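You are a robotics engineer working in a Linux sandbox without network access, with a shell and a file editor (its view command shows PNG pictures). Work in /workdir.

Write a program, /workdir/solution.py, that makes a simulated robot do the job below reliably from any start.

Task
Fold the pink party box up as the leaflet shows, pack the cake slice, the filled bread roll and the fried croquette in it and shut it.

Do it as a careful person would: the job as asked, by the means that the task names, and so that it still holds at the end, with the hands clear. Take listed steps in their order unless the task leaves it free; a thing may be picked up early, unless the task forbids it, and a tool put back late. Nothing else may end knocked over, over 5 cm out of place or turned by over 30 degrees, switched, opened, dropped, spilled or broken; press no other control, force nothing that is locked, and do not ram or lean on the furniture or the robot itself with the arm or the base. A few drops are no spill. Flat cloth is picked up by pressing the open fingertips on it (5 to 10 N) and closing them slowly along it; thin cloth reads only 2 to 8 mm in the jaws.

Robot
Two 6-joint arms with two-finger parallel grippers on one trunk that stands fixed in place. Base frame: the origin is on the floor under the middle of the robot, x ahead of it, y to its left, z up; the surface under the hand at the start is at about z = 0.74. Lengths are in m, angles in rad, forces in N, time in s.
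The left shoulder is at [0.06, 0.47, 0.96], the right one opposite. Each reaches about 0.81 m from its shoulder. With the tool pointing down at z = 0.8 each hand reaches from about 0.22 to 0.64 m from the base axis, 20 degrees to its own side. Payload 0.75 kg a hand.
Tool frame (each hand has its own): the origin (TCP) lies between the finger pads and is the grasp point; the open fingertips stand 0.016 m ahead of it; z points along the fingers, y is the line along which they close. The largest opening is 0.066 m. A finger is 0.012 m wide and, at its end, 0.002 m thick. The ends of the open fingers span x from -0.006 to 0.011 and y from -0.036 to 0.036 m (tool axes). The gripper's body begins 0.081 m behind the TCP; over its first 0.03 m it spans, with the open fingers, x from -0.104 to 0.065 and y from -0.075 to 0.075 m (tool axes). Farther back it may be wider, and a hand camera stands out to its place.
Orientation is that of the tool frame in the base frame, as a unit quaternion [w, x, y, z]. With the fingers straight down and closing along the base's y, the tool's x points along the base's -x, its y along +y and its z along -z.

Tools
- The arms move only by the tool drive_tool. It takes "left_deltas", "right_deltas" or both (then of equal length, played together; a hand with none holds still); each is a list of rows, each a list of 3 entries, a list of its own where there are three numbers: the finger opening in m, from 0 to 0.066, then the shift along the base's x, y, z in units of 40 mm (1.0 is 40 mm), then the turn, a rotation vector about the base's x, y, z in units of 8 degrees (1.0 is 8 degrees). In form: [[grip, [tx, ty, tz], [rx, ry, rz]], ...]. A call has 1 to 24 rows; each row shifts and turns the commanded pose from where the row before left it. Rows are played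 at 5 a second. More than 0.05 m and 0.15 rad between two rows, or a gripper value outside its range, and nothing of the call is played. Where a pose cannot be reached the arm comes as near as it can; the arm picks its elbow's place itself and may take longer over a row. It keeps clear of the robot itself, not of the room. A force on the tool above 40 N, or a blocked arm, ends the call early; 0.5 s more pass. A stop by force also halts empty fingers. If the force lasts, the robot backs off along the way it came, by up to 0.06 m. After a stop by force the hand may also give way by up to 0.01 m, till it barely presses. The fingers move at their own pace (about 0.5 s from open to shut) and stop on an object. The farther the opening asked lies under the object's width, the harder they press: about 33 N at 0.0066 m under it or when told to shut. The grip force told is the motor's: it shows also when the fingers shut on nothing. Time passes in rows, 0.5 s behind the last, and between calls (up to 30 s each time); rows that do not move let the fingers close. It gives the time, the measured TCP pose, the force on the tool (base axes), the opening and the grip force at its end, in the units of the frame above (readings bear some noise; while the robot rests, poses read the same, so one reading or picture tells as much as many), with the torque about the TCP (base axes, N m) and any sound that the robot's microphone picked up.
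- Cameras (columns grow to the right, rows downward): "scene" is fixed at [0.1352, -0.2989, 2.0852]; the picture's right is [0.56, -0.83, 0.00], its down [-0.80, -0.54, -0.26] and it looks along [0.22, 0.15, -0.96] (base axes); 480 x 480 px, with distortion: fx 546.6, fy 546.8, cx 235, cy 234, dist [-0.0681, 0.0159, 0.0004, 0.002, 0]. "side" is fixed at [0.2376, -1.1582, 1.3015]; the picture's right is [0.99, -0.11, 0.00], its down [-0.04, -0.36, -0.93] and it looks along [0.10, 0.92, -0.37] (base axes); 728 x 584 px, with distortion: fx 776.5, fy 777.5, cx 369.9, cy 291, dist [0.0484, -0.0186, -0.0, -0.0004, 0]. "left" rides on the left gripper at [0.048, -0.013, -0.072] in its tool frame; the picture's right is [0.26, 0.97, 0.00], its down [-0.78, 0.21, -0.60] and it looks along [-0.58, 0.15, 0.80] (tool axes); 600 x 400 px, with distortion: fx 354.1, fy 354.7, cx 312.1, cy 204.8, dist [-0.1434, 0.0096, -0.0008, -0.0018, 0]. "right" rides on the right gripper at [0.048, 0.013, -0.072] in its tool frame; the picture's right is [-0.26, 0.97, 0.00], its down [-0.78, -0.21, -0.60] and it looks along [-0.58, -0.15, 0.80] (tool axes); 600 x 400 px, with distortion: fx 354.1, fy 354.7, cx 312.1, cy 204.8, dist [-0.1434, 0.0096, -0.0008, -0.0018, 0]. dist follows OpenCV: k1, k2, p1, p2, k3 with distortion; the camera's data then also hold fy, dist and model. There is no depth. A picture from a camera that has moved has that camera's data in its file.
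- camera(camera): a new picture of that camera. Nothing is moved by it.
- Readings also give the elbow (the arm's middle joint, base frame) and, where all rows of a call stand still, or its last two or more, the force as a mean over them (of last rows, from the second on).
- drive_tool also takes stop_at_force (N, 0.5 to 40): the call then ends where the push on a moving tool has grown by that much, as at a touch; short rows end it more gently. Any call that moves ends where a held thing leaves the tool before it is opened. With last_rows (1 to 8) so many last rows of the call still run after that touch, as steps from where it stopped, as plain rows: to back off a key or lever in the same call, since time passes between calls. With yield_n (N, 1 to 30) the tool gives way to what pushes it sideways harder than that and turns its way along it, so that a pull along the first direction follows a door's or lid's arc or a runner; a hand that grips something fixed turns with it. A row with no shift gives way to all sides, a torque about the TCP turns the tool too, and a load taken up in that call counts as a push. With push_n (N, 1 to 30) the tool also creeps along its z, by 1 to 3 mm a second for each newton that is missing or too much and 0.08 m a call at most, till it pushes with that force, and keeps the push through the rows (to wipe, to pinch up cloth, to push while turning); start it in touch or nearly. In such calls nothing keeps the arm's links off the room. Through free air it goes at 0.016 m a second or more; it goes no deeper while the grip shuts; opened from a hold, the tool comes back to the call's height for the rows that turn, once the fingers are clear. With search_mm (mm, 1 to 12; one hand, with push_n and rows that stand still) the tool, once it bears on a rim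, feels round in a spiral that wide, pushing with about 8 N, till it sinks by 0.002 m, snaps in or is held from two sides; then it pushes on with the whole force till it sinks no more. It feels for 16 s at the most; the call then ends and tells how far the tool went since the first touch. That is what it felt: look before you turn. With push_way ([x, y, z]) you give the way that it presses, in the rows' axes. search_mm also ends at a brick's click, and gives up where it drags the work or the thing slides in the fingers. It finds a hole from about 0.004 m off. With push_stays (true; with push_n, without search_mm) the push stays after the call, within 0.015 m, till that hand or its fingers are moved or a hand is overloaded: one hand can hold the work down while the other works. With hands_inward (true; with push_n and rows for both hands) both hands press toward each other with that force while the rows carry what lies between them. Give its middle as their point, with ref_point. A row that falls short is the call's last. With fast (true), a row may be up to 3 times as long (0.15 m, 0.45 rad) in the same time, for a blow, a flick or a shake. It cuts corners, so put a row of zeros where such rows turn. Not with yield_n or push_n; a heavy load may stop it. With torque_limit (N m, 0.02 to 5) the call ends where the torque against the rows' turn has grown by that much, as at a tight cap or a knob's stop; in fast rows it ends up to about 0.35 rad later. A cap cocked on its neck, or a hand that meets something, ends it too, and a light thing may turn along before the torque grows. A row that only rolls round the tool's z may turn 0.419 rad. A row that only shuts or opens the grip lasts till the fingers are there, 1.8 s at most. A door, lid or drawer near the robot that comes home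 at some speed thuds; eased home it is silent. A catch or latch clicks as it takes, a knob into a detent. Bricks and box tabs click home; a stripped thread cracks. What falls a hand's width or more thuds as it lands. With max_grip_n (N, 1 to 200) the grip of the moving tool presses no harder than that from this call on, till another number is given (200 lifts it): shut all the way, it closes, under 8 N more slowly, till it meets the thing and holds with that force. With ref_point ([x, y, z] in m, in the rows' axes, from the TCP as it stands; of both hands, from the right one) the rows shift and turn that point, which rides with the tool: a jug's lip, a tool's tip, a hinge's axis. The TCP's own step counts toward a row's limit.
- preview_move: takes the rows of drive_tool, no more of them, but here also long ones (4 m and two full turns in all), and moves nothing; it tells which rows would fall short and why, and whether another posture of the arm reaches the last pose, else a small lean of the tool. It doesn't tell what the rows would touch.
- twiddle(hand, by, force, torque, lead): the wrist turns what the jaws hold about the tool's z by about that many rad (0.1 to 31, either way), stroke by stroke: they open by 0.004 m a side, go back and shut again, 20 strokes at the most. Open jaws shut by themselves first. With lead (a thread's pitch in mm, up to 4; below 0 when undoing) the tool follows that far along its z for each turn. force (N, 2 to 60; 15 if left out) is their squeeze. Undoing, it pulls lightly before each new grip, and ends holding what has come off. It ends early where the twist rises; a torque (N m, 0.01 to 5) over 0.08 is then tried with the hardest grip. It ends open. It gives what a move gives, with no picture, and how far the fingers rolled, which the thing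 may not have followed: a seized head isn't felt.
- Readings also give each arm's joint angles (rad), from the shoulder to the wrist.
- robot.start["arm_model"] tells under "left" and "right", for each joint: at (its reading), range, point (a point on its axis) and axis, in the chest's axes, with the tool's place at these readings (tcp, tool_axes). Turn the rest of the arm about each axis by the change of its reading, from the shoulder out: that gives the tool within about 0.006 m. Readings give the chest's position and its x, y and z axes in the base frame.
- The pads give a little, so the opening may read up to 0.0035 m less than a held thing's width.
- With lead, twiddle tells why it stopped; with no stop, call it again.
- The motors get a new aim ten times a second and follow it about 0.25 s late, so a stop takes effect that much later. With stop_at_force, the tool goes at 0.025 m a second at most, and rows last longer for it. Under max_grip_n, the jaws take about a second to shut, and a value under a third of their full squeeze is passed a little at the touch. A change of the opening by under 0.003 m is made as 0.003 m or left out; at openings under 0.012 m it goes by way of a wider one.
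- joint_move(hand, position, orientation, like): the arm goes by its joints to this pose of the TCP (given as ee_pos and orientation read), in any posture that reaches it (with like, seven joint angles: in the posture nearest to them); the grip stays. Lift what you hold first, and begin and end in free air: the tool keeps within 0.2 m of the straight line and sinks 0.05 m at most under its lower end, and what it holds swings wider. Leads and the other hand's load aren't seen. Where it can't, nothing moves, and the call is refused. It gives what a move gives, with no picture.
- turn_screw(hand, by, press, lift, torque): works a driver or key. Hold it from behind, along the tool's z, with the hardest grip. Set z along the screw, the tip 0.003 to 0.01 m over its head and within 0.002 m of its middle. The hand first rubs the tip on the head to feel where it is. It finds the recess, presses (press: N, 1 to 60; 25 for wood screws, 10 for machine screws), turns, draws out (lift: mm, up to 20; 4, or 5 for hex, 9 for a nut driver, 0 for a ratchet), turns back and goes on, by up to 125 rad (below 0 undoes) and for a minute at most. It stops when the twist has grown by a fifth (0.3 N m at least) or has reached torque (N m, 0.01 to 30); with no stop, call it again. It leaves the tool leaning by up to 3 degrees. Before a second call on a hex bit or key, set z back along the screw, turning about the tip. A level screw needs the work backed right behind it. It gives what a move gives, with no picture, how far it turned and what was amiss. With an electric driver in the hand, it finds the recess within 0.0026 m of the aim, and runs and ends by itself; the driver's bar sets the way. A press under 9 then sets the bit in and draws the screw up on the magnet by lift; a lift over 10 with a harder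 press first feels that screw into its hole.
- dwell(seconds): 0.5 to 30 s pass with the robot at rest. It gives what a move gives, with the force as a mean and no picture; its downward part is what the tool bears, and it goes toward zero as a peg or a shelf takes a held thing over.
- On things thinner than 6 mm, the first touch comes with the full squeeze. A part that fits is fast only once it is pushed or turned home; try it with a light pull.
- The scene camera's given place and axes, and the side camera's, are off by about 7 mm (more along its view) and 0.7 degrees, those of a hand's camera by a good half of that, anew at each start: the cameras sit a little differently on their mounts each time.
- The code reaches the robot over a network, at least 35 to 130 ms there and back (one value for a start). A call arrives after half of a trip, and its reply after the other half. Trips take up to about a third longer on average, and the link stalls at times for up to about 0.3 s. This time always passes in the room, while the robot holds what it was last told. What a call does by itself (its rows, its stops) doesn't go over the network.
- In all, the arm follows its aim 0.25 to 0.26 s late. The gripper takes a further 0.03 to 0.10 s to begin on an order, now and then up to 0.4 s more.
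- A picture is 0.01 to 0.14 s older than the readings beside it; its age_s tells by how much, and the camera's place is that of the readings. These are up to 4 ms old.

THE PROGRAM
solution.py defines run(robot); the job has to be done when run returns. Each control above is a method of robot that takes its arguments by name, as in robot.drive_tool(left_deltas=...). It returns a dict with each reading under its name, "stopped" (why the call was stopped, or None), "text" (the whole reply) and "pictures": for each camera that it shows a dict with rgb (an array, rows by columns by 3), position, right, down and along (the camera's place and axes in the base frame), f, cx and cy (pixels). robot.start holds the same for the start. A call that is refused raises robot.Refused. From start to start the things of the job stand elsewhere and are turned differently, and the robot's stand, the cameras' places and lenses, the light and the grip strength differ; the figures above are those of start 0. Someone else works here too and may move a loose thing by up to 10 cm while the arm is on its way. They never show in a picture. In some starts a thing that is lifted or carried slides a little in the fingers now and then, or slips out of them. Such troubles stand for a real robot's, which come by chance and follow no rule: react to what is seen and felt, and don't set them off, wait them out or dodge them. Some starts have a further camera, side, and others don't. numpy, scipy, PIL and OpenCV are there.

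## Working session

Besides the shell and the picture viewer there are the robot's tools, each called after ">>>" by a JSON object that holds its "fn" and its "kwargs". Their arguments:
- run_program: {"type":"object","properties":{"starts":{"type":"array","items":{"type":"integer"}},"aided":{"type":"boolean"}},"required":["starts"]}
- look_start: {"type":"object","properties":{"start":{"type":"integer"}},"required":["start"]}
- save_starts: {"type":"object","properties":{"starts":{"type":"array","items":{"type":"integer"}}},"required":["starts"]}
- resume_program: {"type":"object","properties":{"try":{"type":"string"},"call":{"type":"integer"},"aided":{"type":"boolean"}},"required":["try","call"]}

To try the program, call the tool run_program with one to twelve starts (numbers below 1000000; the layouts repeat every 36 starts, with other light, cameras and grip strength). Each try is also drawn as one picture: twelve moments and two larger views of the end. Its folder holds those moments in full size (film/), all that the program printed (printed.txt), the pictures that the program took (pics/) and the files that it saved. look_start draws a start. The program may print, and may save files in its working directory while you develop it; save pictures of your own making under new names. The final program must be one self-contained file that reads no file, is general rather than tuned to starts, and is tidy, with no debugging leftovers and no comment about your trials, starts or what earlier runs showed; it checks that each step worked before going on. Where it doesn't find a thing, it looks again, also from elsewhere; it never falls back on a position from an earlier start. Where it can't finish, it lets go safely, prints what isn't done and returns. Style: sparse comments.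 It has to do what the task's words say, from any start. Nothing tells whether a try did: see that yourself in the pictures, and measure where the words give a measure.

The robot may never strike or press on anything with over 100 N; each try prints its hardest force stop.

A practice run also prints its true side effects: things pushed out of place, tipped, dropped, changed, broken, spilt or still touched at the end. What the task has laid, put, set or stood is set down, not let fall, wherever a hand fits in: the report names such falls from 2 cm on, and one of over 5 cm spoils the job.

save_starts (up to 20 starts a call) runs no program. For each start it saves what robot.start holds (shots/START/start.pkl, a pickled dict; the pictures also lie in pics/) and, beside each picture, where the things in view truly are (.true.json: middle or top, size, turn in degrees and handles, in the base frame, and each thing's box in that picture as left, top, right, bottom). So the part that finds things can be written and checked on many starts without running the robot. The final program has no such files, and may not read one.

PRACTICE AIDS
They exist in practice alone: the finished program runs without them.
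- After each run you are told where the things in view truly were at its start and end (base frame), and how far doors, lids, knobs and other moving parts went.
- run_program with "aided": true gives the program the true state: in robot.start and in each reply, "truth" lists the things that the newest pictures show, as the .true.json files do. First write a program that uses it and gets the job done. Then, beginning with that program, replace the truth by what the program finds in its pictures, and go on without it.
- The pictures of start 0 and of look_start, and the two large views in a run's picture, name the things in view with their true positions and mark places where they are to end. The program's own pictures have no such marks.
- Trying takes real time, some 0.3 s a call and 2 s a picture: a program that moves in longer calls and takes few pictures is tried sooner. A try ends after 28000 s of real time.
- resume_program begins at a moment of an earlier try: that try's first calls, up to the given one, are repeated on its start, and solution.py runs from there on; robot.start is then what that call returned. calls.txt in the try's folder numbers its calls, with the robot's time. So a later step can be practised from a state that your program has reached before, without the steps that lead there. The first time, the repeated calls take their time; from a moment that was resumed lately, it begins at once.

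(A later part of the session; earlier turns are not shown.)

>>> {"fn": "run_program", "kwargs": {"starts": [0,3,7,13,20,34], "aided": true}}

```text
start 0: the program ran to its end; ended at 964 s after 417 calls; force stops 3, the hardest at 46 N; side effects: none; picture: runs/065_start0/film.png
truly, at the start (base frame, m): pink party box middle [0.442, 0.023, 0.741], turned 6.0 degrees; cake slice middle [0.299, -0.232, 0.754], turned -64.0 degrees; pink party box inside top [0.442, 0.025, 0.743], turned 6.0 degrees; filled bread roll middle [0.508, -0.228, 0.754], turned -114.0 degrees; fried croquette middle [0.609, -0.286, 0.75], turned 136.0 degrees; pink party box left side middle [0.332, 0.012, 0.741], turned to -0.0 degrees (shut 90.0, open 0.0); pink party box inner wall middle [0.459, -0.136, 0.741], turned to -0.0 degrees (shut 90.0, open 0.0); pink party box left front ear middle [0.342, -0.08, 0.741], turned to -0.0 degrees (shut 90.0, open 0.0); pink party box left back ear middle [0.322, 0.104, 0.741], turned to 0.0 degrees (shut 90.0, open 0.0); pink party box wall top middle [0.455, -0.104, 0.741], turned to -0.0 degrees (shut 90.0, open 0.0); pink party box front wall middle [0.452, -0.072, 0.741], turned to -0.0 degrees (shut 90.0, open 0.0); pink party box back wall middle [0.432, 0.119, 0.741], turned to -0.0 degrees (shut 90.0, open 0.0); pink party box left lid wing middle [0.324, 0.201, 0.741], turned to 0.0 degrees (shut 90.0, open 0.0); pink party box lid middle [0.422, 0.209, 0.741], turned to -0.0 degrees (shut 90.0, open 0.0); pink party box right side middle [0.552, 0.035, 0.741], turned to -0.0 degrees (shut 90.0, open 0.0); pink party box right front ear middle [0.562, -0.057, 0.741], turned to -0.0 degrees (shut 90.0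, open 0.0)
truly, at the end (base frame, m): pink party box middle [0.386, -0.186, 0.742], turned -17.0 degrees; cake slice middle [0.294, -0.291, 0.754], turned 172.0 degrees; pink party box inside top [0.386, -0.184, 0.743], turned -17.0 degrees; filled bread roll middle [0.496, -0.281, 0.754], turned -15.0 degrees; fried croquette middle [0.609, -0.286, 0.75], turned 136.0 degrees; pink party box wall top middle [0.353, -0.293, 0.782], turned to 32.9 degrees (shut 90.0, open 0.0); pink party box inner wall middle [0.359, -0.272, 0.802], turned to 70.7 degrees (shut 90.0, open 0.0); pink party box front wall middle [0.359, -0.271, 0.76], turned to 40.0 degrees (shut 90.0, open 0.0); pink party box right front ear middle [0.416, -0.263, 0.77], turned to 87.2 degrees (shut 90.0, open 0.0); pink party box left front ear middle [0.318, -0.232, 0.77], turned to 87.8 degrees (shut 90.0, open 0.0); pink party box right side middle [0.463, -0.21, 0.771], turned to 90.7 degrees (shut 90.0, open 0.0); pink party box left side middle [0.309, -0.162, 0.771], turned to 91.2 degrees (shut 90.0, open 0.0)
truly, parts that move: pink party box left side turns from 90 (shut) to 0 (open) degrees: -0 at the start, -0 to 160.5 on the way, 91.2 at the end; pink party box inner wall turns from 90 (shut) to 0 (open) degrees: -0 at the start, -0 to 125.4 on the way, 70.7 at the end; pink party box left front ear turns from 90 (shut) to 0 (open) degrees: -0 at the start, -76.4 to 154.6 on the way, 87.8 at the end; pink party box left back ear turns from 90 (shut) to 0 (open) degrees: 0 at the start, -76.3 to 154.3 on the way, 84.9 at the end; pink party box wall top turns from 90 (shut) to 0 (open) degrees: -0 at the start, -0.1 to 60.5 on the way, 32.9 at the end; pink party box front wall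 turns from 90 (shut) to 0 (open) degrees: -0 at the start, -0 to 91.3 on the way, 40 at the end; pink party box back wall turns from 90 (shut) to 0 (open) degrees: -0 at the start, -0.1 to 0.9 on the way, -0.1 at the end; pink party box left lid wing turns from 90 (shut) to 0 (open) degrees: 0 at the start, 0 to 0.2 on the way, 0.2 at the end
9 trying again: stopped in row 15 (right hand): the force on the tool pa
9 trying again: something is in the way of the fingers
9 trying again: stopped in row 2 (right hand): the force on the tool pas
9 trying again: stopped in row 4 (right hand): the force on the tool pas
9 NOT DONE lock the front wall cpu 237

start 3: the program ran to its end; ended at 1143 s after 643 calls; force stops 0; side effects: none; picture: runs/065_start3/film.png
truly, at the start (base frame, m): pink party box middle [0.36, 0.214, 0.741], turned 160.0 degrees; cake slice middle [0.309, -0.135, 0.754], turned -137.0 degrees; pink party box inside top [0.359, 0.212, 0.743], turned 160.0 degrees; filled bread roll middle [0.353, -0.237, 0.754], turned -61.0 degrees; fried croquette middle [0.44, -0.207, 0.75], turned 161.0 degrees; pink party box back wall middle [0.326, 0.124, 0.741], turned to -0.0 degrees (shut 90.0, open 0.0); pink party box right back ear middle [0.224, 0.165, 0.741], turned to 0.0 degrees (shut 90.0, open 0.0); pink party box lid flap middle [0.265, -0.042, 0.741], turned to -0.0 degrees (shut 90.0, open 0.0); pink party box lid middle [0.295, 0.039, 0.741], turned to -0.0 degrees (shut 90.0, open 0.0); pink party box left lid wing middle [0.386, 0.002, 0.741], turned to 0.0 degrees (shut 90.0, open 0.0); pink party box right side middle [0.256, 0.252, 0.741], turned to -0.0 degrees (shut 90.0, open 0.0); pink party box left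 back ear middle [0.431, 0.089, 0.741], turned to 0.0 degrees (shut 90.0, open 0.0); pink party box left side middle [0.463, 0.175, 0.741], turned to -0.0 degrees (shut 90.0, open 0.0); pink party box right lid wing middle [0.202, 0.07, 0.741], turned to 0.0 degrees (shut 90.0, open 0.0); pink party box front wall middle [0.393, 0.304, 0.741], turned to -0.0 degrees (shut 90.0, open 0.0); pink party box right front ear middle [0.288, 0.339, 0.741], turned to -0.0 degrees (shut 90.0, open 0.0)
truly, at the end (base frame, m): pink party box middle [0.299, 0.159, 0.742], turned 144.0 degrees; cake slice middle [0.265, -0.321, 0.754], turned 180.0 degrees; pink party box inside top [0.298, 0.158, 0.743], turned 144.0 degrees; filled bread roll middle [0.345, -0.282, 0.754], turned 17.0 degrees; fried croquette middle [0.444, -0.281, 0.75], turned 2.0 degrees; pink party box right front ear middle [0.265, 0.299, 0.742], turned to 0.0 degrees (shut 90.0, open 0.0); pink party box inner wall middle [0.394, 0.288, 0.742], turned to 0.0 degrees (shut 90.0, open 0.0); pink party box wall top middle [0.375, 0.262, 0.742], turned to -0.0 degrees (shut 90.0, open 0.0); pink party box front wall middle [0.356, 0.236, 0.742], turned to 0.0 degrees (shut 90.0, open 0.0); pink party box right side middle [0.21, 0.225, 0.742], turned to 0.0 degrees (shut 90.0, open 0.0)
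truly, parts that move: pink party box back wall turns from 90 (shut) to 0 (open) degrees: -0 at the start, -0 to -0 on the way, 0 at the end; pink party box right back ear turns from 90 (shut) to 0 (open) degrees: 0 at the start, 0 to 0 on the way, 0 at the end; pink party box lid flap turns from 90 (shut) to 0 (open) degrees: -0 at the start, -0 to -0 on the way, 0 at the end; pink party box lid turns from 90 (shut) to 0 (open) degrees: -0 at the start, -0 to -0 on the way, -0 at the end; pink party box left lid wing turns from 90 (shut) to 0 (open) degrees: 0 at the start, 0 to 0 on the way, 0 at the end; pink party box right side turns from 90 (shut) to 0 (open) degrees: -0 at the start, -0 to -0 on the way, 0 at the end; pink party box left back ear turns from 90 (shut) to 0 (open) degrees: 0 at the start, 0 to 0.1 on the way, 0.1 at the end; pink party box left side turns from 90 (shut) to 0 (open) degrees: -0 at the start, -0 to -0 on the way, 0 at the end
2 trying again: no place is found for the next step
2 trying again: no place is found for the next step
2 trying again: no place is found for the next step
2 trying again: no place is found for the next step
2 NOT DONE fold up a side cpu 70

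start 7: the program ran to its end; ended at 753 s after 325 calls; force stops 1, the hardest at 43 N; side effects: none; picture: runs/065_start7/film.png
truly, at the start (base frame, m): pink party box middle [0.395, 0.075, 0.741], turned -41.0 degrees; cake slice middle [0.608, -0.082, 0.754], turned 167.0 degrees; pink party box inside top [0.396, 0.076, 0.743], turned -41.0 degrees; filled bread roll middle [0.376, -0.224, 0.754], turned 155.0 degrees; fried croquette middle [0.498, -0.189, 0.75], turned -14.0 degrees; pink party box left side middle [0.311, 0.147, 0.741], turned to -0.0 degrees (shut 90.0, open 0.0); pink party box left front ear middle [0.251, 0.077, 0.741], turned to -0.0 degrees (shut 90.0, open 0.0); pink party box left back ear middle [0.372, 0.217, 0.741], turned to 0.0 degrees (shut 90.0, open 0.0); pink party box front wall middle [0.333, 0.002, 0.741], turned to -0.0 degrees (shut 90.0, open 0.0); pink party box back wall middle [0.458, 0.147, 0.741], turned to -0.0 degrees (shut 90.0, open 0.0); pink party box wall top middle [0.311, -0.022, 0.741], turned to -0.0 degrees (shut 90.0, open 0.0); pink party box inner wall middle [0.291, -0.047, 0.741], turned to -0.0 degrees (shut 90.0, open 0.0); pink party box right side middle [0.479, 0.002, 0.741], turned to -0.0 degrees (shut 90.0, open 0.0); pink party box left lid wing middle [0.445, 0.282, 0.741], turned to 0.0 degrees (shut 90.0, open 0.0); pink party box right front ear middle [0.418, -0.068, 0.741], turned to -0.0 degrees (shut 90.0, open 0.0); pink party box lid middle [0.517, 0.216, 0.741], turned to -0.0 degrees (shut 90.0, open 0.0)
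truly, at the end (base frame, m): pink party box middle [0.434, 0.116, 0.742], turned 3.0 degrees; cake slice middle [0.491, -0.356, 0.761], turned 160.0 degrees; pink party box inside top [0.434, 0.118, 0.743], turned 3.0 degrees; filled bread roll middle [0.372, -0.285, 0.754], turned -115.0 degrees; fried croquette middle [0.448, -0.329, 0.75], turned 89.0 degrees; pink party box lid flap middle [0.421, 0.388, 0.742], turned to 0.0 degrees (shut 90.0, open 0.0); pink party box left lid wing middle [0.327, 0.301, 0.742], turned to 0.0 degrees (shut 90.0, open 0.0); pink party box lid middle [0.425, 0.302, 0.742], turned to -0.0 degrees (shut 90.0, open 0.0); pink party box right lid wing middle [0.523, 0.31, 0.742], turned to 0.0 degrees (shut 90.0, open 0.0); pink party box back wall middle [0.43, 0.212, 0.742], turned to 0.0 degrees (shut 90.0, open 0.0); pink party box left back ear middle [0.379, 0.177, 0.771], turned to 88.6 degrees (shut 90.0, open 0.0)
truly, parts that move: pink party box left side turns from 90 (shut) to 0 (open) degrees: -0 at the start, -0 to 160.9 on the way, 89.9 at the end; pink party box left front ear turns from 90 (shut) to 0 (open) degrees: -0 at the start, -77.6 to 156.4 on the way, 87 at the end; pink party box left back ear turns from 90 (shut) to 0 (open) degrees: 0 at the start, -77.5 to 161.7 on the way, 88.6 at the end; pink party box front wall turns from 90 (shut) to 0 (open) degrees: -0 at the start, -0 to 90.4 on the way, 47.4 at the end; pink party box back wall turns from 90 (shut) to 0 (open) degrees: -0 at the start, -0 to 0.3 on the way, 0 at the end; pink party box wall top turns from 90 (shut) to 0 (open) degrees: -0 at the start, -0 to 26.9 on the way, 10.9 at the end; pink party box inner wall turns from 90 (shut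) to 0 (open) degrees: -0 at the start, -0 to 69.2 on the way, 40.6 at the end; pink party box right side turns from 90 (shut) to 0 (open) degrees: -0 at the start, -0 to 145.5 on the way, 77.5 at the end
6 trying again: a pose is out of reach
9 trying again: stopped in row 15 (right hand): the force on the tool pa
9 trying again: no place is found for the next step
9 trying again: no place is found for the next step
9 trying again: no place is found for the next step
9 NOT DONE lock the front wall cpu 110

start 13: the program ran to its end; ended at 959 s after 463 calls; force stops 3, the hardest at 47 N; side effects: none; picture: runs/065_start13/film.png
truly, at the start (base frame, m): pink party box middle [0.298, 0.002, 0.741], turned -8.0 degrees; cake slice middle [0.498, -0.076, 0.754], turned 99.0 degrees; pink party box inside top [0.298, 0.004, 0.743], turned -8.0 degrees; filled bread roll middle [0.272, -0.262, 0.754], turned 39.0 degrees; fried croquette middle [0.346, -0.31, 0.75], turned 86.0 degrees; pink party box left side middle [0.189, 0.018, 0.741], turned to -0.0 degrees (shut 90.0, open 0.0); pink party box back wall middle [0.312, 0.097, 0.741], turned to -0.0 degrees (shut 90.0, open 0.0); pink party box front wall middle [0.285, -0.092, 0.741], turned to -0.0 degrees (shut 90.0, open 0.0); pink party box inner wall middle [0.275, -0.156, 0.741], turned to -0.0 degrees (shut 90.0, open 0.0); pink party box wall top middle [0.28, -0.125, 0.741], turned to -0.0 degrees (shut 90.0, open 0.0); pink party box right side middle [0.408, -0.013, 0.741], turned to -0.0 degrees (shut 90.0, open 0.0); pink party box left back ear middle [0.202, 0.11, 0.741], turned to 0.0 degrees (shut 90.0, open 0.0); pink party box left front ear middle [0.176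, -0.074, 0.741], turned to -0.0 degrees (shut 90.0, open 0.0); pink party box right front ear middle [0.394, -0.105, 0.741], turned to -0.0 degrees (shut 90.0, open 0.0); pink party box right back ear middle [0.421, 0.078, 0.741], turned to 0.0 degrees (shut 90.0, open 0.0); pink party box lid middle [0.325, 0.187, 0.741], turned to -0.0 degrees (shut 90.0, open 0.0)
truly, at the end (base frame, m): pink party box middle [0.382, 0.009, 0.742], turned 2.0 degrees; cake slice middle [0.489, -0.285, 0.754], turned 180.0 degrees; pink party box inside top [0.382, 0.011, 0.743], turned 2.0 degrees; filled bread roll middle [0.272, -0.262, 0.754], turned 39.0 degrees; fried croquette middle [0.346, -0.31, 0.75], turned 86.0 degrees; pink party box lid flap middle [0.372, 0.281, 0.742], turned to 0.2 degrees (shut 90.0, open 0.0); pink party box left lid wing middle [0.277, 0.194, 0.742], turned to 0.0 degrees (shut 90.0, open 0.0); pink party box lid middle [0.375, 0.195, 0.742], turned to -0.0 degrees (shut 90.0, open 0.0)
truly, parts that move: pink party box left side turns from 90 (shut) to 0 (open) degrees: -0 at the start, -0 to 160.9 on the way, 85.7 at the end; pink party box back wall turns from 90 (shut) to 0 (open) degrees: -0 at the start, -0 to 0.7 on the way, -0 at the end; pink party box front wall turns from 90 (shut) to 0 (open) degrees: -0 at the start, -0 to 90.5 on the way, 39.1 at the end; pink party box inner wall turns from 90 (shut) to 0 (open) degrees: -0 at the start, -0 to 122.4 on the way, 66.4 at the end; pink party box wall top turns from 90 (shut) to 0 (open) degrees: -0 at the start, -0.1 to 59.9 on the way, 30.6 at the end; pink party box right side turns from 90 (shut) to 0 (open) degrees: -0 at the start, -0 to 160.1 on the way, 83.2 at the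 end; pink party box left back ear turns from 90 (shut) to 0 (open) degrees: 0 at the start, -77.6 to 158.4 on the way, 88.1 at the end; pink party box left front ear turns from 90 (shut) to 0 (open) degrees: -0 at the start, -77.6 to 158.7 on the way, 87.8 at the end
9 trying again: something is in the way of the fingers
9 trying again: stopped in row 15 (right hand): the force on the tool pa
9 trying again: stopped in row 15 (right hand): the force on the tool pa
9 trying again: stopped in row 15 (right hand): the force on the tool pa
9 NOT DONE lock the front wall cpu 109

start 20: the program ran to its end; ended at 681 s after 305 calls; force stops 1, the hardest at 40 N; side effects: none; picture: runs/065_start20/film.png
truly, at the start (base frame, m): pink party box middle [0.416, 0.217, 0.741], turned -21.0 degrees; cake slice middle [0.309, -0.079, 0.754], turned 63.0 degrees; pink party box inside top [0.416, 0.219, 0.743], turned -21.0 degrees; filled bread roll middle [0.413, -0.154, 0.754], turned 59.0 degrees; fried croquette middle [0.427, -0.046, 0.75], turned 52.0 degrees; pink party box left side middle [0.313, 0.257, 0.741], turned to -0.0 degrees (shut 90.0, open 0.0); pink party box left back ear middle [0.346, 0.344, 0.741], turned to 0.0 degrees (shut 90.0, open 0.0); pink party box back wall middle [0.45, 0.307, 0.741], turned to -0.0 degrees (shut 90.0, open 0.0); pink party box left front ear middle [0.279, 0.171, 0.741], turned to -0.0 degrees (shut 90.0, open 0.0); pink party box left lid wing middle [0.393, 0.43, 0.741], turned to 0.0 degrees (shut 90.0, open 0.0); pink party box front wall middle [0.381, 0.128, 0.741], turned to -0.0 degrees (shut 90.0, open 0.0); pink party box lid middle [0.483, 0.391, 0.741], turned to -0.0 degrees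 (shut 90.0, open 0.0); pink party box right side middle [0.519, 0.177, 0.741], turned to -0.0 degrees (shut 90.0, open 0.0); pink party box right back ear middle [0.552, 0.264, 0.741], turned to 0.0 degrees (shut 90.0, open 0.0); pink party box wall top middle [0.369, 0.098, 0.741], turned to -0.0 degrees (shut 90.0, open 0.0); pink party box inner wall middle [0.358, 0.068, 0.741], turned to -0.0 degrees (shut 90.0, open 0.0)
truly, at the end (base frame, m): pink party box middle [0.435, 0.128, 0.742], turned 2.0 degrees; cake slice middle [0.306, -0.28, 0.754], turned -1.0 degrees; pink party box inside top [0.435, 0.129, 0.743], turned 2.0 degrees; filled bread roll middle [0.405, -0.284, 0.754], turned 149.0 degrees; fried croquette middle [0.502, -0.285, 0.75], turned -4.0 degrees; pink party box lid flap middle [0.427, 0.4, 0.742], turned to 0.0 degrees (shut 90.0, open 0.0); pink party box left lid wing middle [0.331, 0.314, 0.742], turned to 0.0 degrees (shut 90.0, open 0.0); pink party box lid middle [0.429, 0.314, 0.742], turned to -0.0 degrees (shut 90.0, open 0.0); pink party box right lid wing middle [0.527, 0.32, 0.742], turned to 0.0 degrees (shut 90.0, open 0.0); pink party box back wall middle [0.432, 0.223, 0.742], turned to 0.0 degrees (shut 90.0, open 0.0); pink party box left back ear middle [0.381, 0.191, 0.77], turned to 87.0 degrees (shut 90.0, open 0.0); pink party box right back ear middle [0.493, 0.199, 0.777], turned to 78.4 degrees (shut 90.0, open 0.0)
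truly, parts that move: pink party box left side turns from 90 (shut) to 0 (open) degrees: -0 at the start, -0 to 160.7 on the way, 90.3 at the end; pink party box left back ear turns from 90 (shut) to 0 (open) degrees: 0 at the start, -77.1 to 157.5 on the way, 87 at the end; pink party box back wall turns from 90 (shut) to 0 (open) degrees: -0 at the start, -0 to 0.1 on the way, 0 at the end; pink party box left front ear turns from 90 (shut) to 0 (open) degrees: -0 at the start, -77.1 to 156.5 on the way, 87.3 at the end; pink party box left lid wing turns from 90 (shut) to 0 (open) degrees: 0 at the start, 0 to 0 on the way, 0 at the end; pink party box front wall turns from 90 (shut) to 0 (open) degrees: -0 at the start, -0 to 91.1 on the way, 47.3 at the end; pink party box lid turns from 90 (shut) to 0 (open) degrees: -0 at the start, -0.2 to -0 on the way, -0 at the end; pink party box right side turns from 90 (shut) to 0 (open) degrees: -0 at the start, -0 to 150.3 on the way, 75.9 at the end
1 trying again: the croquette is not held well
9 trying again: stopped in row 15 (right hand): the force on the tool pa
9 trying again: no place is found for the next step
9 trying again: no place is found for the next step
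9 trying again: no place is found for the next step
9 NOT DONE lock the front wall cpu 109

start 34: the program ran to its end; ended at 356 s after 154 calls; force stops 0; side effects: none; picture: runs/065_start34/film.png
truly, at the start (base frame, m): pink party box middle [0.304, 0.119, 0.741], turned -9.0 degrees; cake slice middle [0.326, -0.173, 0.754], turned -179.0 degrees; pink party box inside top [0.305, 0.121, 0.743], turned -9.0 degrees; filled bread roll middle [0.438, -0.114, 0.754], turned 145.0 degrees; fried croquette middle [0.291, -0.304, 0.75], turned 66.0 degrees; pink party box right front ear middle [0.399, 0.01, 0.741], turned to -0.0 degrees (shut 90.0, open 0.0); pink party box front wall middle [0.289, 0.024, 0.741], turned to -0.0 degrees (shut 90.0, open 0.0); pink party box right side middle [0.414, 0.101, 0.741], turned to -0.0 degrees (shut 90.0, open 0.0); pink party box wall top middle [0.284, -0.008, 0.741], turned to -0.0 degrees (shut 90.0, open 0.0); pink party box inner wall middle [0.279, -0.039, 0.741], turned to -0.0 degrees (shut 90.0, open 0.0); pink party box right back ear middle [0.428, 0.193, 0.741], turned to 0.0 degrees (shut 90.0, open 0.0); pink party box back wall middle [0.32, 0.213, 0.741], turned to -0.0 degrees (shut 90.0, open 0.0); party box leaflet middle [0.618, 0.112, 0.873], turned -94.0 degrees; pink party box left front ear middle [0.18, 0.045, 0.741], turned to -0.0 degrees (shut 90.0, open 0.0); pink party box left side middle [0.195, 0.137, 0.741], turned to -0.0 degrees (shut 90.0, open 0.0); pink party box left back ear middle [0.21, 0.228, 0.741], turned to 0.0 degrees (shut 90.0, open 0.0)
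truly, at the end (base frame, m): pink party box middle [0.337, 0.132, 0.742], turned 4.0 degrees; cake slice middle [0.383, -0.284, 0.754], turned -161.0 degrees; pink party box inside top [0.336, 0.133, 0.743], turned 4.0 degrees; filled bread roll middle [0.483, -0.289, 0.754], turned -126.0 degrees; fried croquette middle [0.291, -0.304, 0.75], turned 66.0 degrees; pink party box lid flap middle [0.317, 0.403, 0.741], turned to 0.0 degrees (shut 90.0, open 0.0); pink party box lid middle [0.323, 0.317, 0.742], turned to -0.0 degrees (shut 90.0, open 0.0); pink party box right lid wing middle [0.421, 0.328, 0.742], turned to 0.0 degrees (shut 90.0, open 0.0); pink party box left lid wing middle [0.225, 0.313, 0.742], turned to 0.0 degrees (shut 90.0, open 0.0); pink party box back wall middle [0.33, 0.227, 0.742], turned to 0.0 degrees (shut 90.0, open 0.0); pink party box right back ear middle [0.428, 0.226, 0.771], turned to -35.5 degrees (shut 90.0, open 0.0); pink party box left back ear middle [0.22, 0.216, 0.742], turned to 0.0 degrees (shut 90.0, open 0.0)
truly, parts that move: pink party box right front ear turns from 90 (shut) to 0 (open) degrees: -0 at the start, -72.1 to -0 on the way, -35.6 at the end; pink party box front wall turns from 90 (shut) to 0 (open) degrees: -0 at the start, -0 to -0 on the way, -0 at the end; pink party box right side turns from 90 (shut) to 0 (open) degrees: -0 at the start, -0 to 159.3 on the way, 90.6 at the end; pink party box wall top turns from 90 (shut) to 0 (open) degrees: -0 at the start, -0 to 0.1 on the way, 0.1 at the end; pink party box inner wall turns from 90 (shut) to 0 (open) degrees: -0 at the start, -0 to -0 on the way, -0 at the end; pink party box right back ear turns from 90 (shut) to 0 (open) degrees: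 0 at the start, -72.1 to 0 on the way, -35.5 at the end; pink party box back wall turns from 90 (shut) to 0 (open) degrees: -0 at the start, -0 to -0 on the way, 0 at the end; pink party box left front ear turns from 90 (shut) to 0 (open) degrees: -0 at the start, -0 to -0 on the way, 0 at the end
3 trying again: no place is found for the next step
3 trying again: no place is found for the next step
3 trying again: no place is found for the next step
3 trying again: no place is found for the next step
3 NOT DONE fold up a side cpu 34
```

```bash
cd /workdir && sed -n '/=== step 8/,$p' runs/065_start0/log.txt | cut -c1-220 | head -70
```

```text
=== step 8 raise the front from call 246 cpu 43
goal [418.  60.   2.] m=6
drag [418.  60.   2.] m=14 l:21(things) c=5 z=[ 0.2 -0.3] b=[ 0.4 -0.8] [  0 -30   3] r:14(j7) c=6 z=[0.2 0.2] b=[ 1.  -0.1] [   0 -165    3]
#249 confirm 91/2 at 423,65,-3 err [0.8 0.7 0.8] |
  #250 approach l:e=[3 0 0] F=[-1 -1  3] g=0 r:e=[-1  3  1] F=[1 1 3] g=0 |
  #251 press l:e=[2 2 2] F=[-1  2 10] g=0 r:e=[-2  1  3] F=[-4 -4 14] g=0 |
  #252 press l:e=[0 0 0] F=[-3  1 13] g=0 r:e=[0 0 0] F=[-1 -4 13] g=0 |
  #253 drag l:e=[5 0 2] F=[ 4 -4 -4] g=0 r:e=[0 3 1] F=[ 2  1 -5] g=0 | box=421,60,-1
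#257 inspect 634/0 at 421,60,-1 err [-0.4  0.2  0.4] |
plan [421.  60.  -1.] m=6 r:10(reach) c=3 z=[0.5 0.2] b=[-0.8  0.2] 0 l:6(things) c=6 z=[-0.2 -0.5] b=[0.1 0.8] 0
#261 confirm 135/7 at 421,59,-1 err [-0.1 -1.   0.4] |
  #262 approach r:e=[-4  2  0] F=[-1  0  3] g=66 l:e=[4 3 2] F=[-6  3  2] g=0 |
  #263 press l:e=[6 2 4] F=[-9  6  8] g=0 | rs=92 rbe=82 box=425,58,-1
  #264 press l:e=[0 0 0] F=[-8  3 23] g=0 | box=426,58,-1
#265 confirm 40/6 at 424,57,0 err [-2.  -0.7  1. ] |
  #266 lift_edge r:e=[0 1 2] F=[ -2 -13  -1] g=66 |
  #267 lift_edge r:e=[-2 11  8] F=[ 1 -7  0] g=66 | wt=27 iw=35 box=426,59,-1
  #268 lift_edge r:e=[ 1 -1 -2] F=[0 0 2] g=66 | wt=7 iw=11
  #269 raise_front r:e=[-6  5  0] F=[ -5 -11   1] g=66 | fw=90 wt=19 iw=23 ls=90 lfe=90 rs=78 rfe=92
  #270 raise_front r:e=[ 2 -2 -3] F=[ 4  7 -3] g=66 | fw=43 wt=10 iw=13 lfe=86 rfe=79 box=427,59,-1
#275 inspect 559/83 468/143 462/151 463/152 at 424,64,-1 err [-1.4 -0.3 -0.1] fw~42(42) wt~12(10) iw~12(13) | box=425,64,-1
=== step 9 lock the front wall from call 275 cpu 108
goal [398.  20.   2.] m=8
drag [398.  20.   2.] m=5 l:5(j7) c=4 z=[ 0.3 -0.2] b=[1. 0.] [  0 165   3] r:10(things) c=5 z=[0.2 0.3] b=[0.5 0.8] [  0 -30   3]
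#278 confirm 93/37 at 424,64,-1 err [-1.4 -0.3 -0.1] | rbe=79
#279 confirm 172/10 at 423,64,-1 err [-1.9  0.3 -0.2] |
  #280 approach l:e=[2 4 0] F=[ 1 -1  3] g=0 r:e=[-2  1  1] F=[ 0 -1  2] g=0 |
  #281 press l:e=[2 5 3] F=[-9  6 20] g=0 r:e=[-1  2  3] F=[-4 -7 10] g=0 |
  #282 press l:e=[0 0 0] F=[-1 -1 11] g=0 r:e=[0 0 0] F=[ -7 -13  14] g=0 |
  #283 drag l:e=[5 1 0] F=[ 0 -1 -5] g=0 r:e=[1 4 2] F=[ 4  3 -4] g=0 | box=408,24,1
#287 inspect 570/81 at 406,24,1 err [-1.7 -0.4  0.5] |
plan [406.  24.   1.] m=8 r:9(things) c=0 z=[0. 0.] b=[-1. -0.] 0 l:8(things) c=8 z=[ 0.1 -0.5] b=[0.8 0.5] 0
#291 confirm 0/12 at 406,24,1 err [-1.7 -0.4  0.5] |
#292 confirm 198/20 at 406,23,1 err [-1.7 -0.7  0.5] |
  #293 approach r:e=[ 3 -2 -1] F=[1 0 2] g=66 l:e=[ 2 -2  3] F=[-2  4  4] g=0 |
  #294 press l:e=[ 4 -2  3] F=[-3  3  6] g=0 | box=408,23,1
  #295 press l:e=[ 0  0 -1] F=[-9  9 24] g=0 |
#296 confirm 0/11 at 406,23,1 err [-1.7  0.3  0.5] |
#297 confirm 209/20 at 407,23,1 err [-1.1 -0.1  0.5] |
#298 !! stopped in row 15 (right hand): the force on the tool passed its limit at 40 N (the readings are from after the stop); the commanded pose is now the measured one
trying again: stopped in row 15 (right hand): the force on the tool passed its limit at 40 N (the readings are from after the stop); the commanded pose is now the measured one
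  #299 let_go l:e=[ 4 -3  8] F=[ 1 -2 -3] g=30 r:e=[ 1  3 10] F=[ 5  6 -2] g=30 | fw=87 wt=19 iw=58 lfe=89 rbe=81 rfe=89 box=411,31,2
  #300 let_go l:e=[ 5 -4 18] F=[-1  0 -4] g=30 r:e=[-1  5 10] F=[ 1  0 -4] g=30 | fw=48 wt=12 iw=40 lfe=86 rfe=79 box=410,84,2
#305 inspect 196/317 0/460 0/532 0/531 at 407,23,1 err [ -3.1 -61.1  -0.5] fw~42(48) wt~11(12) iw~10(40) |
#309 inspect 615/197 382/223 557/85 604/42 at 409,83,2 err [-1.2 -0.9 -0.3] fw~44(48) wt~28(12) iw~27(40) |
  leaves ls=88(89) lfe=88(86)?0.66/0.6 rs=76(79) rfe=84(79)?0.74/0.54
table 234.0 -552.0 foods cake [ 302. -281.] err [-0.6 -1. ] -1 t0 brea [ 495. -282.] err [-0.9 -1.1] 15 t0 croq [ 608. -286.] err [-1.2 -0.5] -0 t0
goal [418.  20.   2.] m=1
drag [418.  20.   2.] m=1 l:19(j7) c=5 z=[ 0.2 -0.3] b=[ 0.5 -0.8] [  0 -30   3]
#314 confirm 51/0 at 409,82,2 err [-0.8 -1.7  0.2] wt~28(12) iw~28(40) |
  #315 approach l:e=[3 1 9] F=[ 1 -1  2] g=0 |
  #316 press l:e=[0 0 4] F=[1 0 6] g=0 | box=411,83,2
  #317 press l:e=[-1  0  0] F=[0 2 7] g=0 | box=410,84,2
  #318 drag l:e=[7 1 3] F=[ 0  1 -4] g=0 | box=417,39,3
#322 inspect 710/0 at 415,38,3 err [-1.7 -0.7 -0.3] wt~29(12) iw~27(40) |
drag [418.  20.   2.] m=4 l:4(j7) c=4 z=[ 0.3 -0.2] b=[1. 0.] [  0 165   3] r:13(things) c=3 z=[0.2 0.3] b=[ 1. -0.] [ 0 15  3]
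#325 confirm 122/5 at 417,39,3 err [-0.3 -0.5 -0.3] wt~29(12) iw~27(40) |
  #326 approach l:e=[-3  2  4] F=[-1  0  1] g=0 r:e=[ 1 -6 -7] F=[0 0 3] g=0 |
  #327 press l:e=[-4  3  3] F=[-5  3 12] g=0 r:e=[ 2 -4  2] F=[ -6 -11  13] g=0 | box=418,40,3
  #328 press l:e=[-2  1  1] F=[ 5 -5  0] g=0 r:e=[0 0 0] F=[4 9 8] g=0 |
  #329 drag l:e=[-1  2  2] F=[ 0  0 -3] g=0 r:e=[ 0 -3 -3] F=[ 4  6 -4] g=0 | box=422,23,3
#333 inspect 714/0 at 420,22,3 err [-2.  -0.5 -0. ] wt~30(12) iw~26(40) |
plan [420.  22.   3.] m=2 r:2(reach) c=0 z=[0. 0.] b=[-1.  -0.1] 0 l:8(things) c=8 z=[ 0.1 -0.5] b=[-0.7 -0.6] 0
#337 confirm 45/4 at 422,20,2 err [-0.4 -2.7 -0.7] wt~30(12) iw~26(40) |
  #338 approach r:e=[-4 -6 -2] F=[1 1 1] g=66 l:e=[0 3 3] F=[-4  4  4] g=0 | box=421,22,3
  #339 press l:e=[ 9 -3 11] F=[ 0  3 13] g=0 | ls=92 lfe=88 box=420,22,3
trying again: something is in the way of the fingers
  #340 let_go l:e=[4 0 6] F=[ 2 -3 -1] g=30 r:e=[-2 -7 -4] F=[ 8  4 -1] g=66 | fw=46 box=412,28,4
  #341 let_go l:e=[ 1 -2  0] F=[ 0  0 -4] g=30 r:e=[-4 -6 -6] F=[ 4  2 -3] g=66 |
#346 inspect 701/2 at 411,28,4 err [-1.3 -0.4 -0.4] wt~30(12) iw~25(40) |
```

```bash
cd /workdir && sed -n '/=== step 2/,$p' runs/065_start3/log.txt | grep -v '^  #' | cut -c1-200 | head -24; echo; sed -n '/=== step 3/,$p' runs/065_start34/log.txt | cut -c1-200 | head -12; grep -h 'table\|cal ' runs/065_start*/log.txt | grep -v step | cut -c1-260 | awk '!s[$1 $2 $3 $4]++'
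```

```text
=== step 2 fold up a side from call 83 cpu 12
goal [360. 135.  12.] m=20
drag [309. 220. 159.] m=-9 l:6(j7) c=4 z=[ 0.3 -0.2] b=[1. 0.] [-105    0    3]
#85 confirm 42/1 at 363,216,159 err [ 2.9  2.2 -0.5] |
#93 inspect 342/0 at 320,214,159 err [ 2.4  0.7 -0.4] |
drag [339. 192. 114.] m=-inf l:11(j7) c=4 z=[ 0.3 -0.1] b=[0.9 0.4] [-105    0    3]
#95 confirm 40/1 at 321,215,159 err [3.5 2.4 0.1] |
#103 inspect 0/303 at 339,192,114 err [ 36.5  28.6 -37.4] |
#107 inspect 315/0 at 304,164,151 err [ 1.1  1.  -0.2] |
drag [316. 217. 151.] m=-6 l:8(j7) c=4 z=[ 0.2 -0.2] b=[1. 0.] [-105    0    3]
#109 confirm 49/1 at 307,165,151 err [3.6 1.6 0.2] |
#117 inspect 329/0 at 310,192,155 err [ 1.3  1.3 -0. ] |
drag [341. 188. 110.] m=-inf l:12(j7) c=4 z=[ 0.3 -0.1] b=[0.9 0.4] [-105    0    3]
#119 confirm 34/1 at 312,193,155 err [3.3 2.3 0.2] |
#127 inspect 0/319 at 341,188,110 err [ 39.7  32.5 -40. ] |
#131 inspect 306/0 at 302,158,150 err [ 0.9  1.7 -0.3] |
drag [317. 217. 150.] m=-6 l:8(j7) c=4 z=[ 0.2 -0.2] b=[1. 0.] [-105    0    3]
#133 confirm 48/1 at 304,158,150 err [3.  2.  0.2] |
#141 inspect 329/0 at 309,193,155 err [ 2.1  1.8 -0.1] |
drag [341. 188. 110.] m=-inf l:12(j7) c=4 z=[ 0.3 -0.1] b=[0.9 0.4] [-105    0    3]
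#143 confirm 29/1 at 310,194,155 err [3.2 2.5 0.2] |
#151 inspect 0/323 at 341,188,110 err [ 40.8  30.4 -40.1] |
#155 inspect 312/0 at 302,159,150 err [ 1.7  0.9 -0.2] |
drag [317. 217. 150.] m=-6 l:8(j7) c=4 z=[ 0.2 -0.2] b=[1. 0.] [-105    0    3]

=== step 3 fold up a side from call 115 cpu 15
goal [398.  20.   2.] m=-3
trying again: no place is found for the next step
  #116 let_go l:e=[-1  2 -4] F=[ 6 -1  1] g=66 r:e=[-1  1  1] F=[-2 -7 -2] g=66 |
  #117 let_go l:e=[-1  2 -3] F=[ 4 -4  2] g=66 r:e=[-1  1  0] F=[-4 -8 -1] g=66 |
#121 inspect 452/0 at 329,136,4 err [-7.6  3.6  0.4] |
table 182.0 -600.0 foods cake [ 376. -280.] err [-7.   4.1] 1 t0 croq [ 283. -300.] err [-7.9  4.4] 1 t0 brea [ 475. -286.] err [-8.   3.1] -54 t0
goal [398.  20.   2.] m=-3
trying again: no place is found for the next step
  #125 let_go l:e=[-2  0 -1] F=[4 1 1] g=66 r:e=[ 1 -1  0] F=[-5  1  0] g=66 |
  #126 let_go l:e=[-2  0 -1] F=[4 2 1] g=66 r:e=[ 1  0 -1] F=[-4  3 -1] g=66 |
#131 inspect 453/0 at 329,136,4 err [-7.6  3.8  0.4] |
cal left mount [-3.6  2.   4.6]+-[0.9 0.9 1.2] dq [-0.4 -0.6  0.5  1.2 -0.1  0.3] right mount [-3.5 -1.   2.5]+-[0.9 1.  1.4] dq [ 0.8  0.2 -0.4 -1.7  0.3 -1.6]
table 234.0 -552.0 foods cake [ 300. -234.] err [ 0.5 -2.1] 1 t0 brea [ 509. -228.] err [ 1.2 -0.3] -66 t0 croq [ 609. -286.] err [ 0.3 -0.3] -0 t0
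cal left mount [-3.8 -2.2 -0.1]+-[0.8 0.9 1.3] dq [-1.8  0.  -0.5  3.8 -1.5  3.3] right mount [ 3.2  1.3 -5.8]+-[0.9 1.1 1.2] dq [-0.3  0.2 -0.3  0.9 -3.6  0.9]
table 202.0 -500.0 foods cake [511. -72.] err [13.3  3.7] 1 t0 brea [ 287. -261.] err [14.7  1.1] -39 t0 croq [ 360. -308.] err [14.2  1.5] 1 t0
plan [421.  58.   4.] m=15 l:15(table) c=0 z=[ 0.  -0.5] b=[ 0.1 -0.9] 0 r:18(things) c=3 z=[0.  0.6] b=[ 0.9 -0.4] 0
cal left mount [ 1.6  1.  -3.9]+-[0.9 0.9 1. ] dq [-0.3 -0.4  0.2  0.9  1.7 -1.2] right mount [-3.7 -0.3  1.2]+-[1.3 1.4 1.8] dq [ 0.5  0.3  0.  -1.3  0.4 -0.5]
table 230.0 -456.0 foods cake [301. -78.] err [-7.6  1. ] 1 t0 brea [ 407. -155.] err [-6.1 -1.3] -59 t0 croq [420. -46.] err [-6.9  0.4] 2 t0
table 186.0 -504.0 foods cake [ 307. -133.] err [-1.7  2.5] 0 t0 brea [ 350. -235.] err [-3.   1.7] 61 t0 croq [ 438. -205.] err [-2.2  1.7] -1 t0
cal left mount [-2.4  3.6  2.2]+-[0.9 1.  1. ] dq [-0.1 -0.1  0.5 -0.6  1.6 -2.2] right mount [-0.2 -0.2 -2.9]+-[1.1 1.1 1.8] dq [0.3 0.  0.1 0.5 0.6 3.7]
table 182.0 -600.0 foods cake [ 318. -169.] err [-7.5  3.9] -1 t0 croq [ 283. -300.] err [-8.   4.3] 1 t0 brea [ 430. -111.] err [-8.   3.1] 35 t0
table 238.0 -500.0 foods cake [609. -80.] err [0.7 2.1] 0 t0 brea [ 377. -221.] err [0.6 3.3] 25 t0 croq [ 498. -185.] err [0.1 3.8] 1 t0
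```

```bash
cd /workdir && ls runs/065_start0/film | head -30; ls runs/065_start0/pics | wc -l; for k in 7 13 20; do echo "--- $k"; sed -n '/=== step 8/,$p' runs/065_start$k/log.txt | grep -v 'confirm\|approach\|drag l\|drag r' | cut -c1-170 | awk '{print} /trying again: stopped/{getline; print; exit}'; done
```

```text
00_0s.png
01_75s.png
02_146s.png
03_275s.png
04_374s.png
05_534s.png
06_614s.png
07_687s.png
08_750s.png
09_874s.png
10_959s.png
11_964s.png
324
--- 7
=== step 8 raise the front from call 241 cpu 42
plan [423.  59.   4.] m=6 r:6(j7) c=3 z=[0.5 0.2] b=[-0.9  0.1] 0 l:10(things) c=6 z=[-0.2 -0.5] b=[0.1 0.8] 0
  #247 press l:e=[9 2 6] F=[-10   7   9] g=0 | box=424,53,3
  #248 press l:e=[0 0 0] F=[-11   4  24] g=0 |
  #250 lift_edge r:e=[-3  1  0] F=[ -2 -12  -1] g=66 | box=425,54,3
  #251 lift_edge r:e=[-18  26   7] F=[-2  0 -4] g=66 | box=425,55,3
  #252 lift_edge r:e=[ 1 -3  0] F=[0 1 3] g=66 |
  #253 raise_front r:e=[-1  3  0] F=[ -5 -10   0] g=66 | box=425,54,3
  #254 raise_front r:e=[ 8 -6  1] F=[ 4  6 -3] g=66 |
#259 inspect 556/86 568/71 643/0 648/0 at 424,62,4 err [0.1 4.3 0.5] fw~2(0) wt~0(2) iw~0(1) | box=424,58,3
plan [424.  62.   4.] m=7 r:7(j7) c=3 z=[0.5 0.2] b=[-0.9  0.1] 0 l:10(things) c=6 z=[-0.2 -0.5] b=[0.1 0.8] 0
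  #265 press l:e=[9 4 5] F=[-8  6 10] g=0 | box=424,57,3
  #266 press l:e=[ 0  0 -1] F=[-10   5  23] g=0 | box=425,57,3
  #269 lift_edge r:e=[-3  1  1] F=[  0 -10   0] g=66 | wt=2 box=425,59,3
  #270 lift_edge r:e=[-6 12  6] F=[ 2 -4 -3] g=66 | fw=13 wt=27 iw=20 box=426,59,2
  #271 lift_edge r:e=[ 0 -3 -2] F=[1 2 2] g=66 | fw=0 wt=9 iw=6 box=426,60,2
  #272 raise_front r:e=[ 4 -1  2] F=[ -5 -10   2] g=66 | fw=90 wt=21 iw=14 lfe=90 rfe=93 box=426,59,2
  #273 raise_front r:e=[ 6 -6 -1] F=[ 4  5 -2] g=66 | fw=43 wt=11 iw=7 lfe=88 rfe=78
#278 inspect 670/0 650/1 558/89 558/86 at 425,68,3 err [-0.   3.8 -0.2] fw~39(42) wt~14(11) iw~10(7) | box=425,64,3
=== step 9 lock the front wall from call 278 cpu 49
plan [425.  68.   3.] m=8 r:8(things) c=2 z=[0.3 0. ] b=[-0.9 -0. ] 0 l:9(things) c=8 z=[ 0.2 -0.5] b=[0.8 0.6] 0
  #284 press l:e=[7 3 4] F=[-6  5 12] g=0 | box=426,63,3
  #285 press l:e=[1 0 0] F=[-10   6  28] g=0 |
#288 !! stopped in row 15 (right hand): the force on the tool passed its limit at 43 N (the readings are from after the stop); the commanded pose is now the measured one
trying again: stopped in row 15 (right hand): the force on the tool passed its limit at 43 N (the readings are from after the stop); the commanded pose is now the measure
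  #289 let_go l:e=[ 6 -2  9] F=[ 3 -4 -3] g=30 r:e=[ 6 -1  4] F=[ 6 10  0] g=31 | fw=85 wt=16 iw=66 ls=90 rfe=88 box=431,67,2
--- 13
=== step 8 raise the front from call 301 cpu 62
plan [396.  67.   2.] m=9 r:9(j7) c=3 z=[0.5 0.2] b=[-0.9  0.1] 0 l:9(things) c=6 z=[-0.2 -0.5] b=[0.1 0.8] 0
  #307 press l:e=[6 2 4] F=[-9  6 12] g=0 | rs=90 rbe=80 box=385,63,2
  #308 press l:e=[0 0 0] F=[-10   6  27] g=0 |
  #311 lift_edge r:e=[-4  0  0] F=[ -2 -14  -2] g=66 | box=386,63,2
  #312 lift_edge r:e=[-18  24   9] F=[ 0  0 -3] g=66 | wt=4 iw=13
  #313 lift_edge r:e=[-2  0 -1] F=[0 2 3] g=66 |
  #314 raise_front r:e=[-7  4 -1] F=[ -4 -12   2] g=66 | fw=90 wt=16 iw=28 rs=84 rfe=91
  #315 raise_front r:e=[-2  1 -1] F=[ 4  7 -3] g=66 | fw=43 wt=7 iw=16 rfe=80
#320 inspect 553/52 481/95 469/131 471/136 at 396,71,2 err [12.   2.8  0.3] fw~42(43) wt~12(7) iw~11(15) | box=384,68,2
=== step 9 lock the front wall from call 320 cpu 66
goal [398.  20.   2.] m=8
drag [398.  20.   2.] m=0 l:18(things) c=5 z=[ 0.2 -0.3] b=[ 0.5 -0.8] [  0 -30   3]
  #324 press l:e=[2 1 2] F=[-3  5 10] g=0 |
  #325 press l:e=[0 0 0] F=[-4  3 13] g=0 |
#330 inspect 556/17 at 395,25,1 err [12.4  2.6  0.4] |
plan [395.  25.   1.] m=8 r:10(things) c=0 z=[0. 0.] b=[-1. -0.] 0 l:8(things) c=8 z=[ 0.1 -0.6] b=[-0.7 -0.6] 0
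  #337 press l:e=[ 2 -2  3] F=[-2  4  9] g=0 |
  #338 press l:e=[0 0 0] F=[-3  4 26] g=0 |
  #341 roll_front r:e=[ 2  3 23] F=[-3 -2 19] g=22 | fw=90 wt=44 iw=103 lfe=94 rfe=92
  #342 roll_front r:e=[1 4 5] F=[ 6  9 -1] g=33 | wt=47 iw=105 lfe=90 rs=86 rfe=90
  #343 roll_front r:e=[ 1 -4  3] F=[2 2 2] g=9 | wt=57 iw=122 box=383,21,1
  #344 roll_front r:e=[ 2 -5  3] F=[ -9 -15   9] g=8 |
  #345 roll_front r:e=[ 2 -6  3] F=[-11 -20   6] g=9 | wt=59 iw=120
  #346 roll_front r:e=[-6  4 -3] F=[ 7 12 -5] g=31 | wt=46 iw=112
  #347 roll_front r:e=[-5  4 -1] F=[ 6 10 -3] g=31 | box=383,20,1
  #348 roll_front r:e=[-3 -5 -2] F=[2 4 0] g=9 | wt=58 iw=122 box=383,21,1
  #349 roll_front r:e=[-3 -5 -2] F=[-12 -16   4] g=8 | box=384,21,1
  #350 roll_front r:e=[-2 -6 -1] F=[-14 -21   5] g=9 | wt=60 iw=120 box=384,21,1 t1
  #351 roll_front r:e=[-6  5 -2] F=[ 7 12 -5] g=30 | wt=46 iw=110 box=384,21,1
  #352 roll_front r:e=[-5  4  0] F=[ 5 10 -4] g=30 | box=384,20,1
  #353 roll_front r:e=[-3 -5 -1] F=[ 1  2 -1] g=9 | wt=58 iw=122 box=384,21,1
  #354 roll_front r:e=[-3 -5 -1] F=[-12 -17   5] g=8 |
  #355 roll_front r:e=[-2 -5  0] F=[-13 -21   6] g=9 | wt=60 iw=120 box=385,21,2 t1
  #356 roll_front r:e=[-5  3 -3] F=[ 7 12 -5] g=31 | wt=47 iw=112 box=385,21,2
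#361 inspect 545/176 650/2 651/4 635/52 at 396,21,1 err [11.4  3.   0.5] fw~49(52) wt~51(32) iw~56(71) | fw=52 wt=32 iw=71 rfe=86 box=385,18,1
  leaves ls=92(92) lfe=4(88)?0.54/0.45 rs=88(88) rfe=46(86)?0.49/0.45
plan [396.  21.   1.] m=8 r:19(reach) c=0 z=[0. 0.] b=[-1. -0.] 0 l:8(things) c=8 z=[ 0.1 -0.6] b=[-0.7 -0.6] 0
  #367 press l:e=[12 -6 12] F=[ 0  4 13] g=0 |
trying again: something is in the way of the fingers
  #368 let_go l:e=[ 4 -2  2] F=[ 1 -2 -3] g=30 r:e=[-2  1 -3] F=[1 1 2] g=66 | box=375,21,1
  #369 let_go l:e=[2 3 2] F=[-1  0 -4] g=30 r:e=[-2  1 -2] F=[ 1  0 -4] g=66 |
#374 inspect 653/0 at 387,23,2 err [12.   2.   0.7] wt~49(32) iw~57(71) |
table 202.0 -500.0 foods cake [ 502. -281.] err [13.2  4.1] 0 t0 brea [ 286. -260.] err [13.7  2.2] -39 t0 croq [ 359. -307.] err [13.3  2.9] -1 t0
plan [387.  23.   2.] m=8 r:21(things) c=0 z=[0. 0.] b=[-1. -0.] 0 l:8(things) c=8 z=[ 0.1 -0.6] b=[-0.7 -0.6] 0
  #382 press l:e=[ 3 -1  2] F=[-4  5  8] g=0 | box=375,20,1
  #383 press l:e=[0 0 0] F=[-4  4 23] g=0 |
  #386 roll_front r:e=[ 0 21 44] F=[-4  4 30] g=16 | fw=87 wt=47 iw=60 rs=92 rfe=128
  #387 roll_front r:e=[-1 24 50] F=[-5  0 33] g=32 | fw=84 iw=62 rfe=123
  #388 roll_front r:e=[ 3 19 44] F=[-6 -1 25] g=0 | fw=90 wt=40 iw=67 box=376,20,1
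  #389 roll_front r:e=[ 3 20 44] F=[-12 -15  31] g=0 |
  #390 roll_front r:e=[ 3 20 44] F=[-11 -13  31] g=0 |
  #391 roll_front r:e=[ 2 27 45] F=[ 3 10 22] g=29 | fw=83 iw=75 rfe=111
  #392 roll_front r:e=[ 2 27 48] F=[-1  6 24] g=31 | rfe=108
  #393 roll_front r:e=[ 5 19 41] F=[-3  1 19] g=0 | wt=37 iw=80
  #394 roll_front r:e=[ 5 19 41] F=[ -8 -11  27] g=0 | wt=34 iw=83
  #395 roll_front r:e=[ 5 19 40] F=[-8 -8 25] g=0 |
  #396 roll_front r:e=[ 4 28 42] F=[ 7 18 14] g=28 | fw=78 iw=88 rfe=98
  #397 roll_front r:e=[ 4 29 44] F=[ 3 12 18] g=31 |
  #398 roll_front r:e=[ 6 18 37] F=[-1  5 15] g=0 | iw=90
  #399 roll_front r:e=[ 7 18 36] F=[-6 -8 24] g=0 | fw=81 wt=30 iw=94
  #400 roll_front r:e=[ 7 19 36] F=[-6 -7 24] g=0 |
  #401 roll_front r:e=[ 4 30 37] F=[ 8 19 12] g=28 | iw=97 rfe=95 box=375,18,1
#406 inspect 544/166 542/171 644/3 622/44 at 388,-3,2 err [11.6  3.6  0.8] fw~46(52) wt~50(33) iw~51(71) | fw=52 wt=33 iw=71 rfe=89 box=376,-7,1
  leaves ls=90(92) lfe=3(89)?0.51/0.42 rs=92(92)?0.79/0.6 rfe=98(89)?0.46/0.43
plan [388.  -3.   2.] m=7 r:19(things) c=1 z=[0.2 0. ] b=[-1. -0.] 0 l:7(things) c=8 z=[ 0.1 -0.6] b=[-0.7 -0.6] 0
  #412 press l:e=[ 3 -3  2] F=[-5  7  8] g=0 |
  #413 press l:e=[ 0 -1  0] F=[-9 12 27] g=0 | box=376,-8,1
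#416 !! stopped in row 15 (right hand): the force on the tool passed its limit at 40 N (the readings are from after the stop); the commanded pose is now the measured one
trying again: stopped in row 15 (right hand): the force on the tool passed its limit at 40 N (the readings are from after the stop); the commanded pose is now the measure
  #417 let_go l:e=[ 3 -4  8] F=[ 2 -1 -4] g=30 r:e=[ 2 -1 11] F=[ 5  8 -2] g=30 | box=372,-4,2
--- 20
=== step 8 raise the front from call 240 cpu 43
plan [419.  65.   2.] m=8 r:8(j7) c=3 z=[0.5 0.2] b=[-0.9  0.1] 0 l:11(things) c=6 z=[-0.2 -0.5] b=[0.1 0.8] 0
  #246 press l:e=[3 0 4] F=[-7  5  9] g=0 |
  #247 press l:e=[ 0  0 -1] F=[-6  4 22] g=0 |
  #249 lift_edge r:e=[-2  1 -1] F=[ 0 -7 -2] g=66 | box=425,62,2
  #250 lift_edge r:e=[-2  9  8] F=[ 1 -4 -2] g=66 | fw=3 wt=34 iw=23 box=425,63,2
  #251 lift_edge r:e=[ 3 -4 -1] F=[0 2 3] g=66 | fw=-0 wt=10 iw=5
  #252 raise_front r:e=[-3  1  2] F=[ -5 -10   1] g=66 | fw=89 wt=25 iw=15 lfe=90 rfe=93
  #253 raise_front r:e=[ 3 -5  0] F=[ 4  7 -2] g=66 | fw=42 wt=14 iw=8 lfe=87 rfe=79
#258 inspect 646/5 648/4 554/97 573/89 at 416,70,2 err [-5.6  2.7  0.2] fw~42(41) wt~11(14) iw~9(8) | box=422,67,2
=== step 9 lock the front wall from call 258 cpu 47
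plan [416.  70.   2.] m=6 r:6(things) c=2 z=[0.3 0. ] b=[-0.9 -0. ] 0 l:10(things) c=8 z=[-0.1 -0.5] b=[ 1.  -0.1] 0
  #264 press l:e=[5 1 3] F=[-6  4  8] g=0 | box=427,66,2
  #265 press l:e=[0 0 0] F=[-11   4  24] g=0 |
#268 !! stopped in row 15 (right hand): the force on the tool passed its limit at 40 N (the readings are from after the stop); the commanded pose is now the measured one
trying again: stopped in row 15 (right hand): the force on the tool passed its limit at 40 N (the readings are from after the stop); the commanded pose is now the measure
  #269 let_go l:e=[ 1 -8  9] F=[-2 -2  1] g=29 r:e=[ 6  3 13] F=[ 3  6 -1] g=32 | fw=88 wt=21 iw=43 lfe=90 rfe=91 box=433,73,1
```

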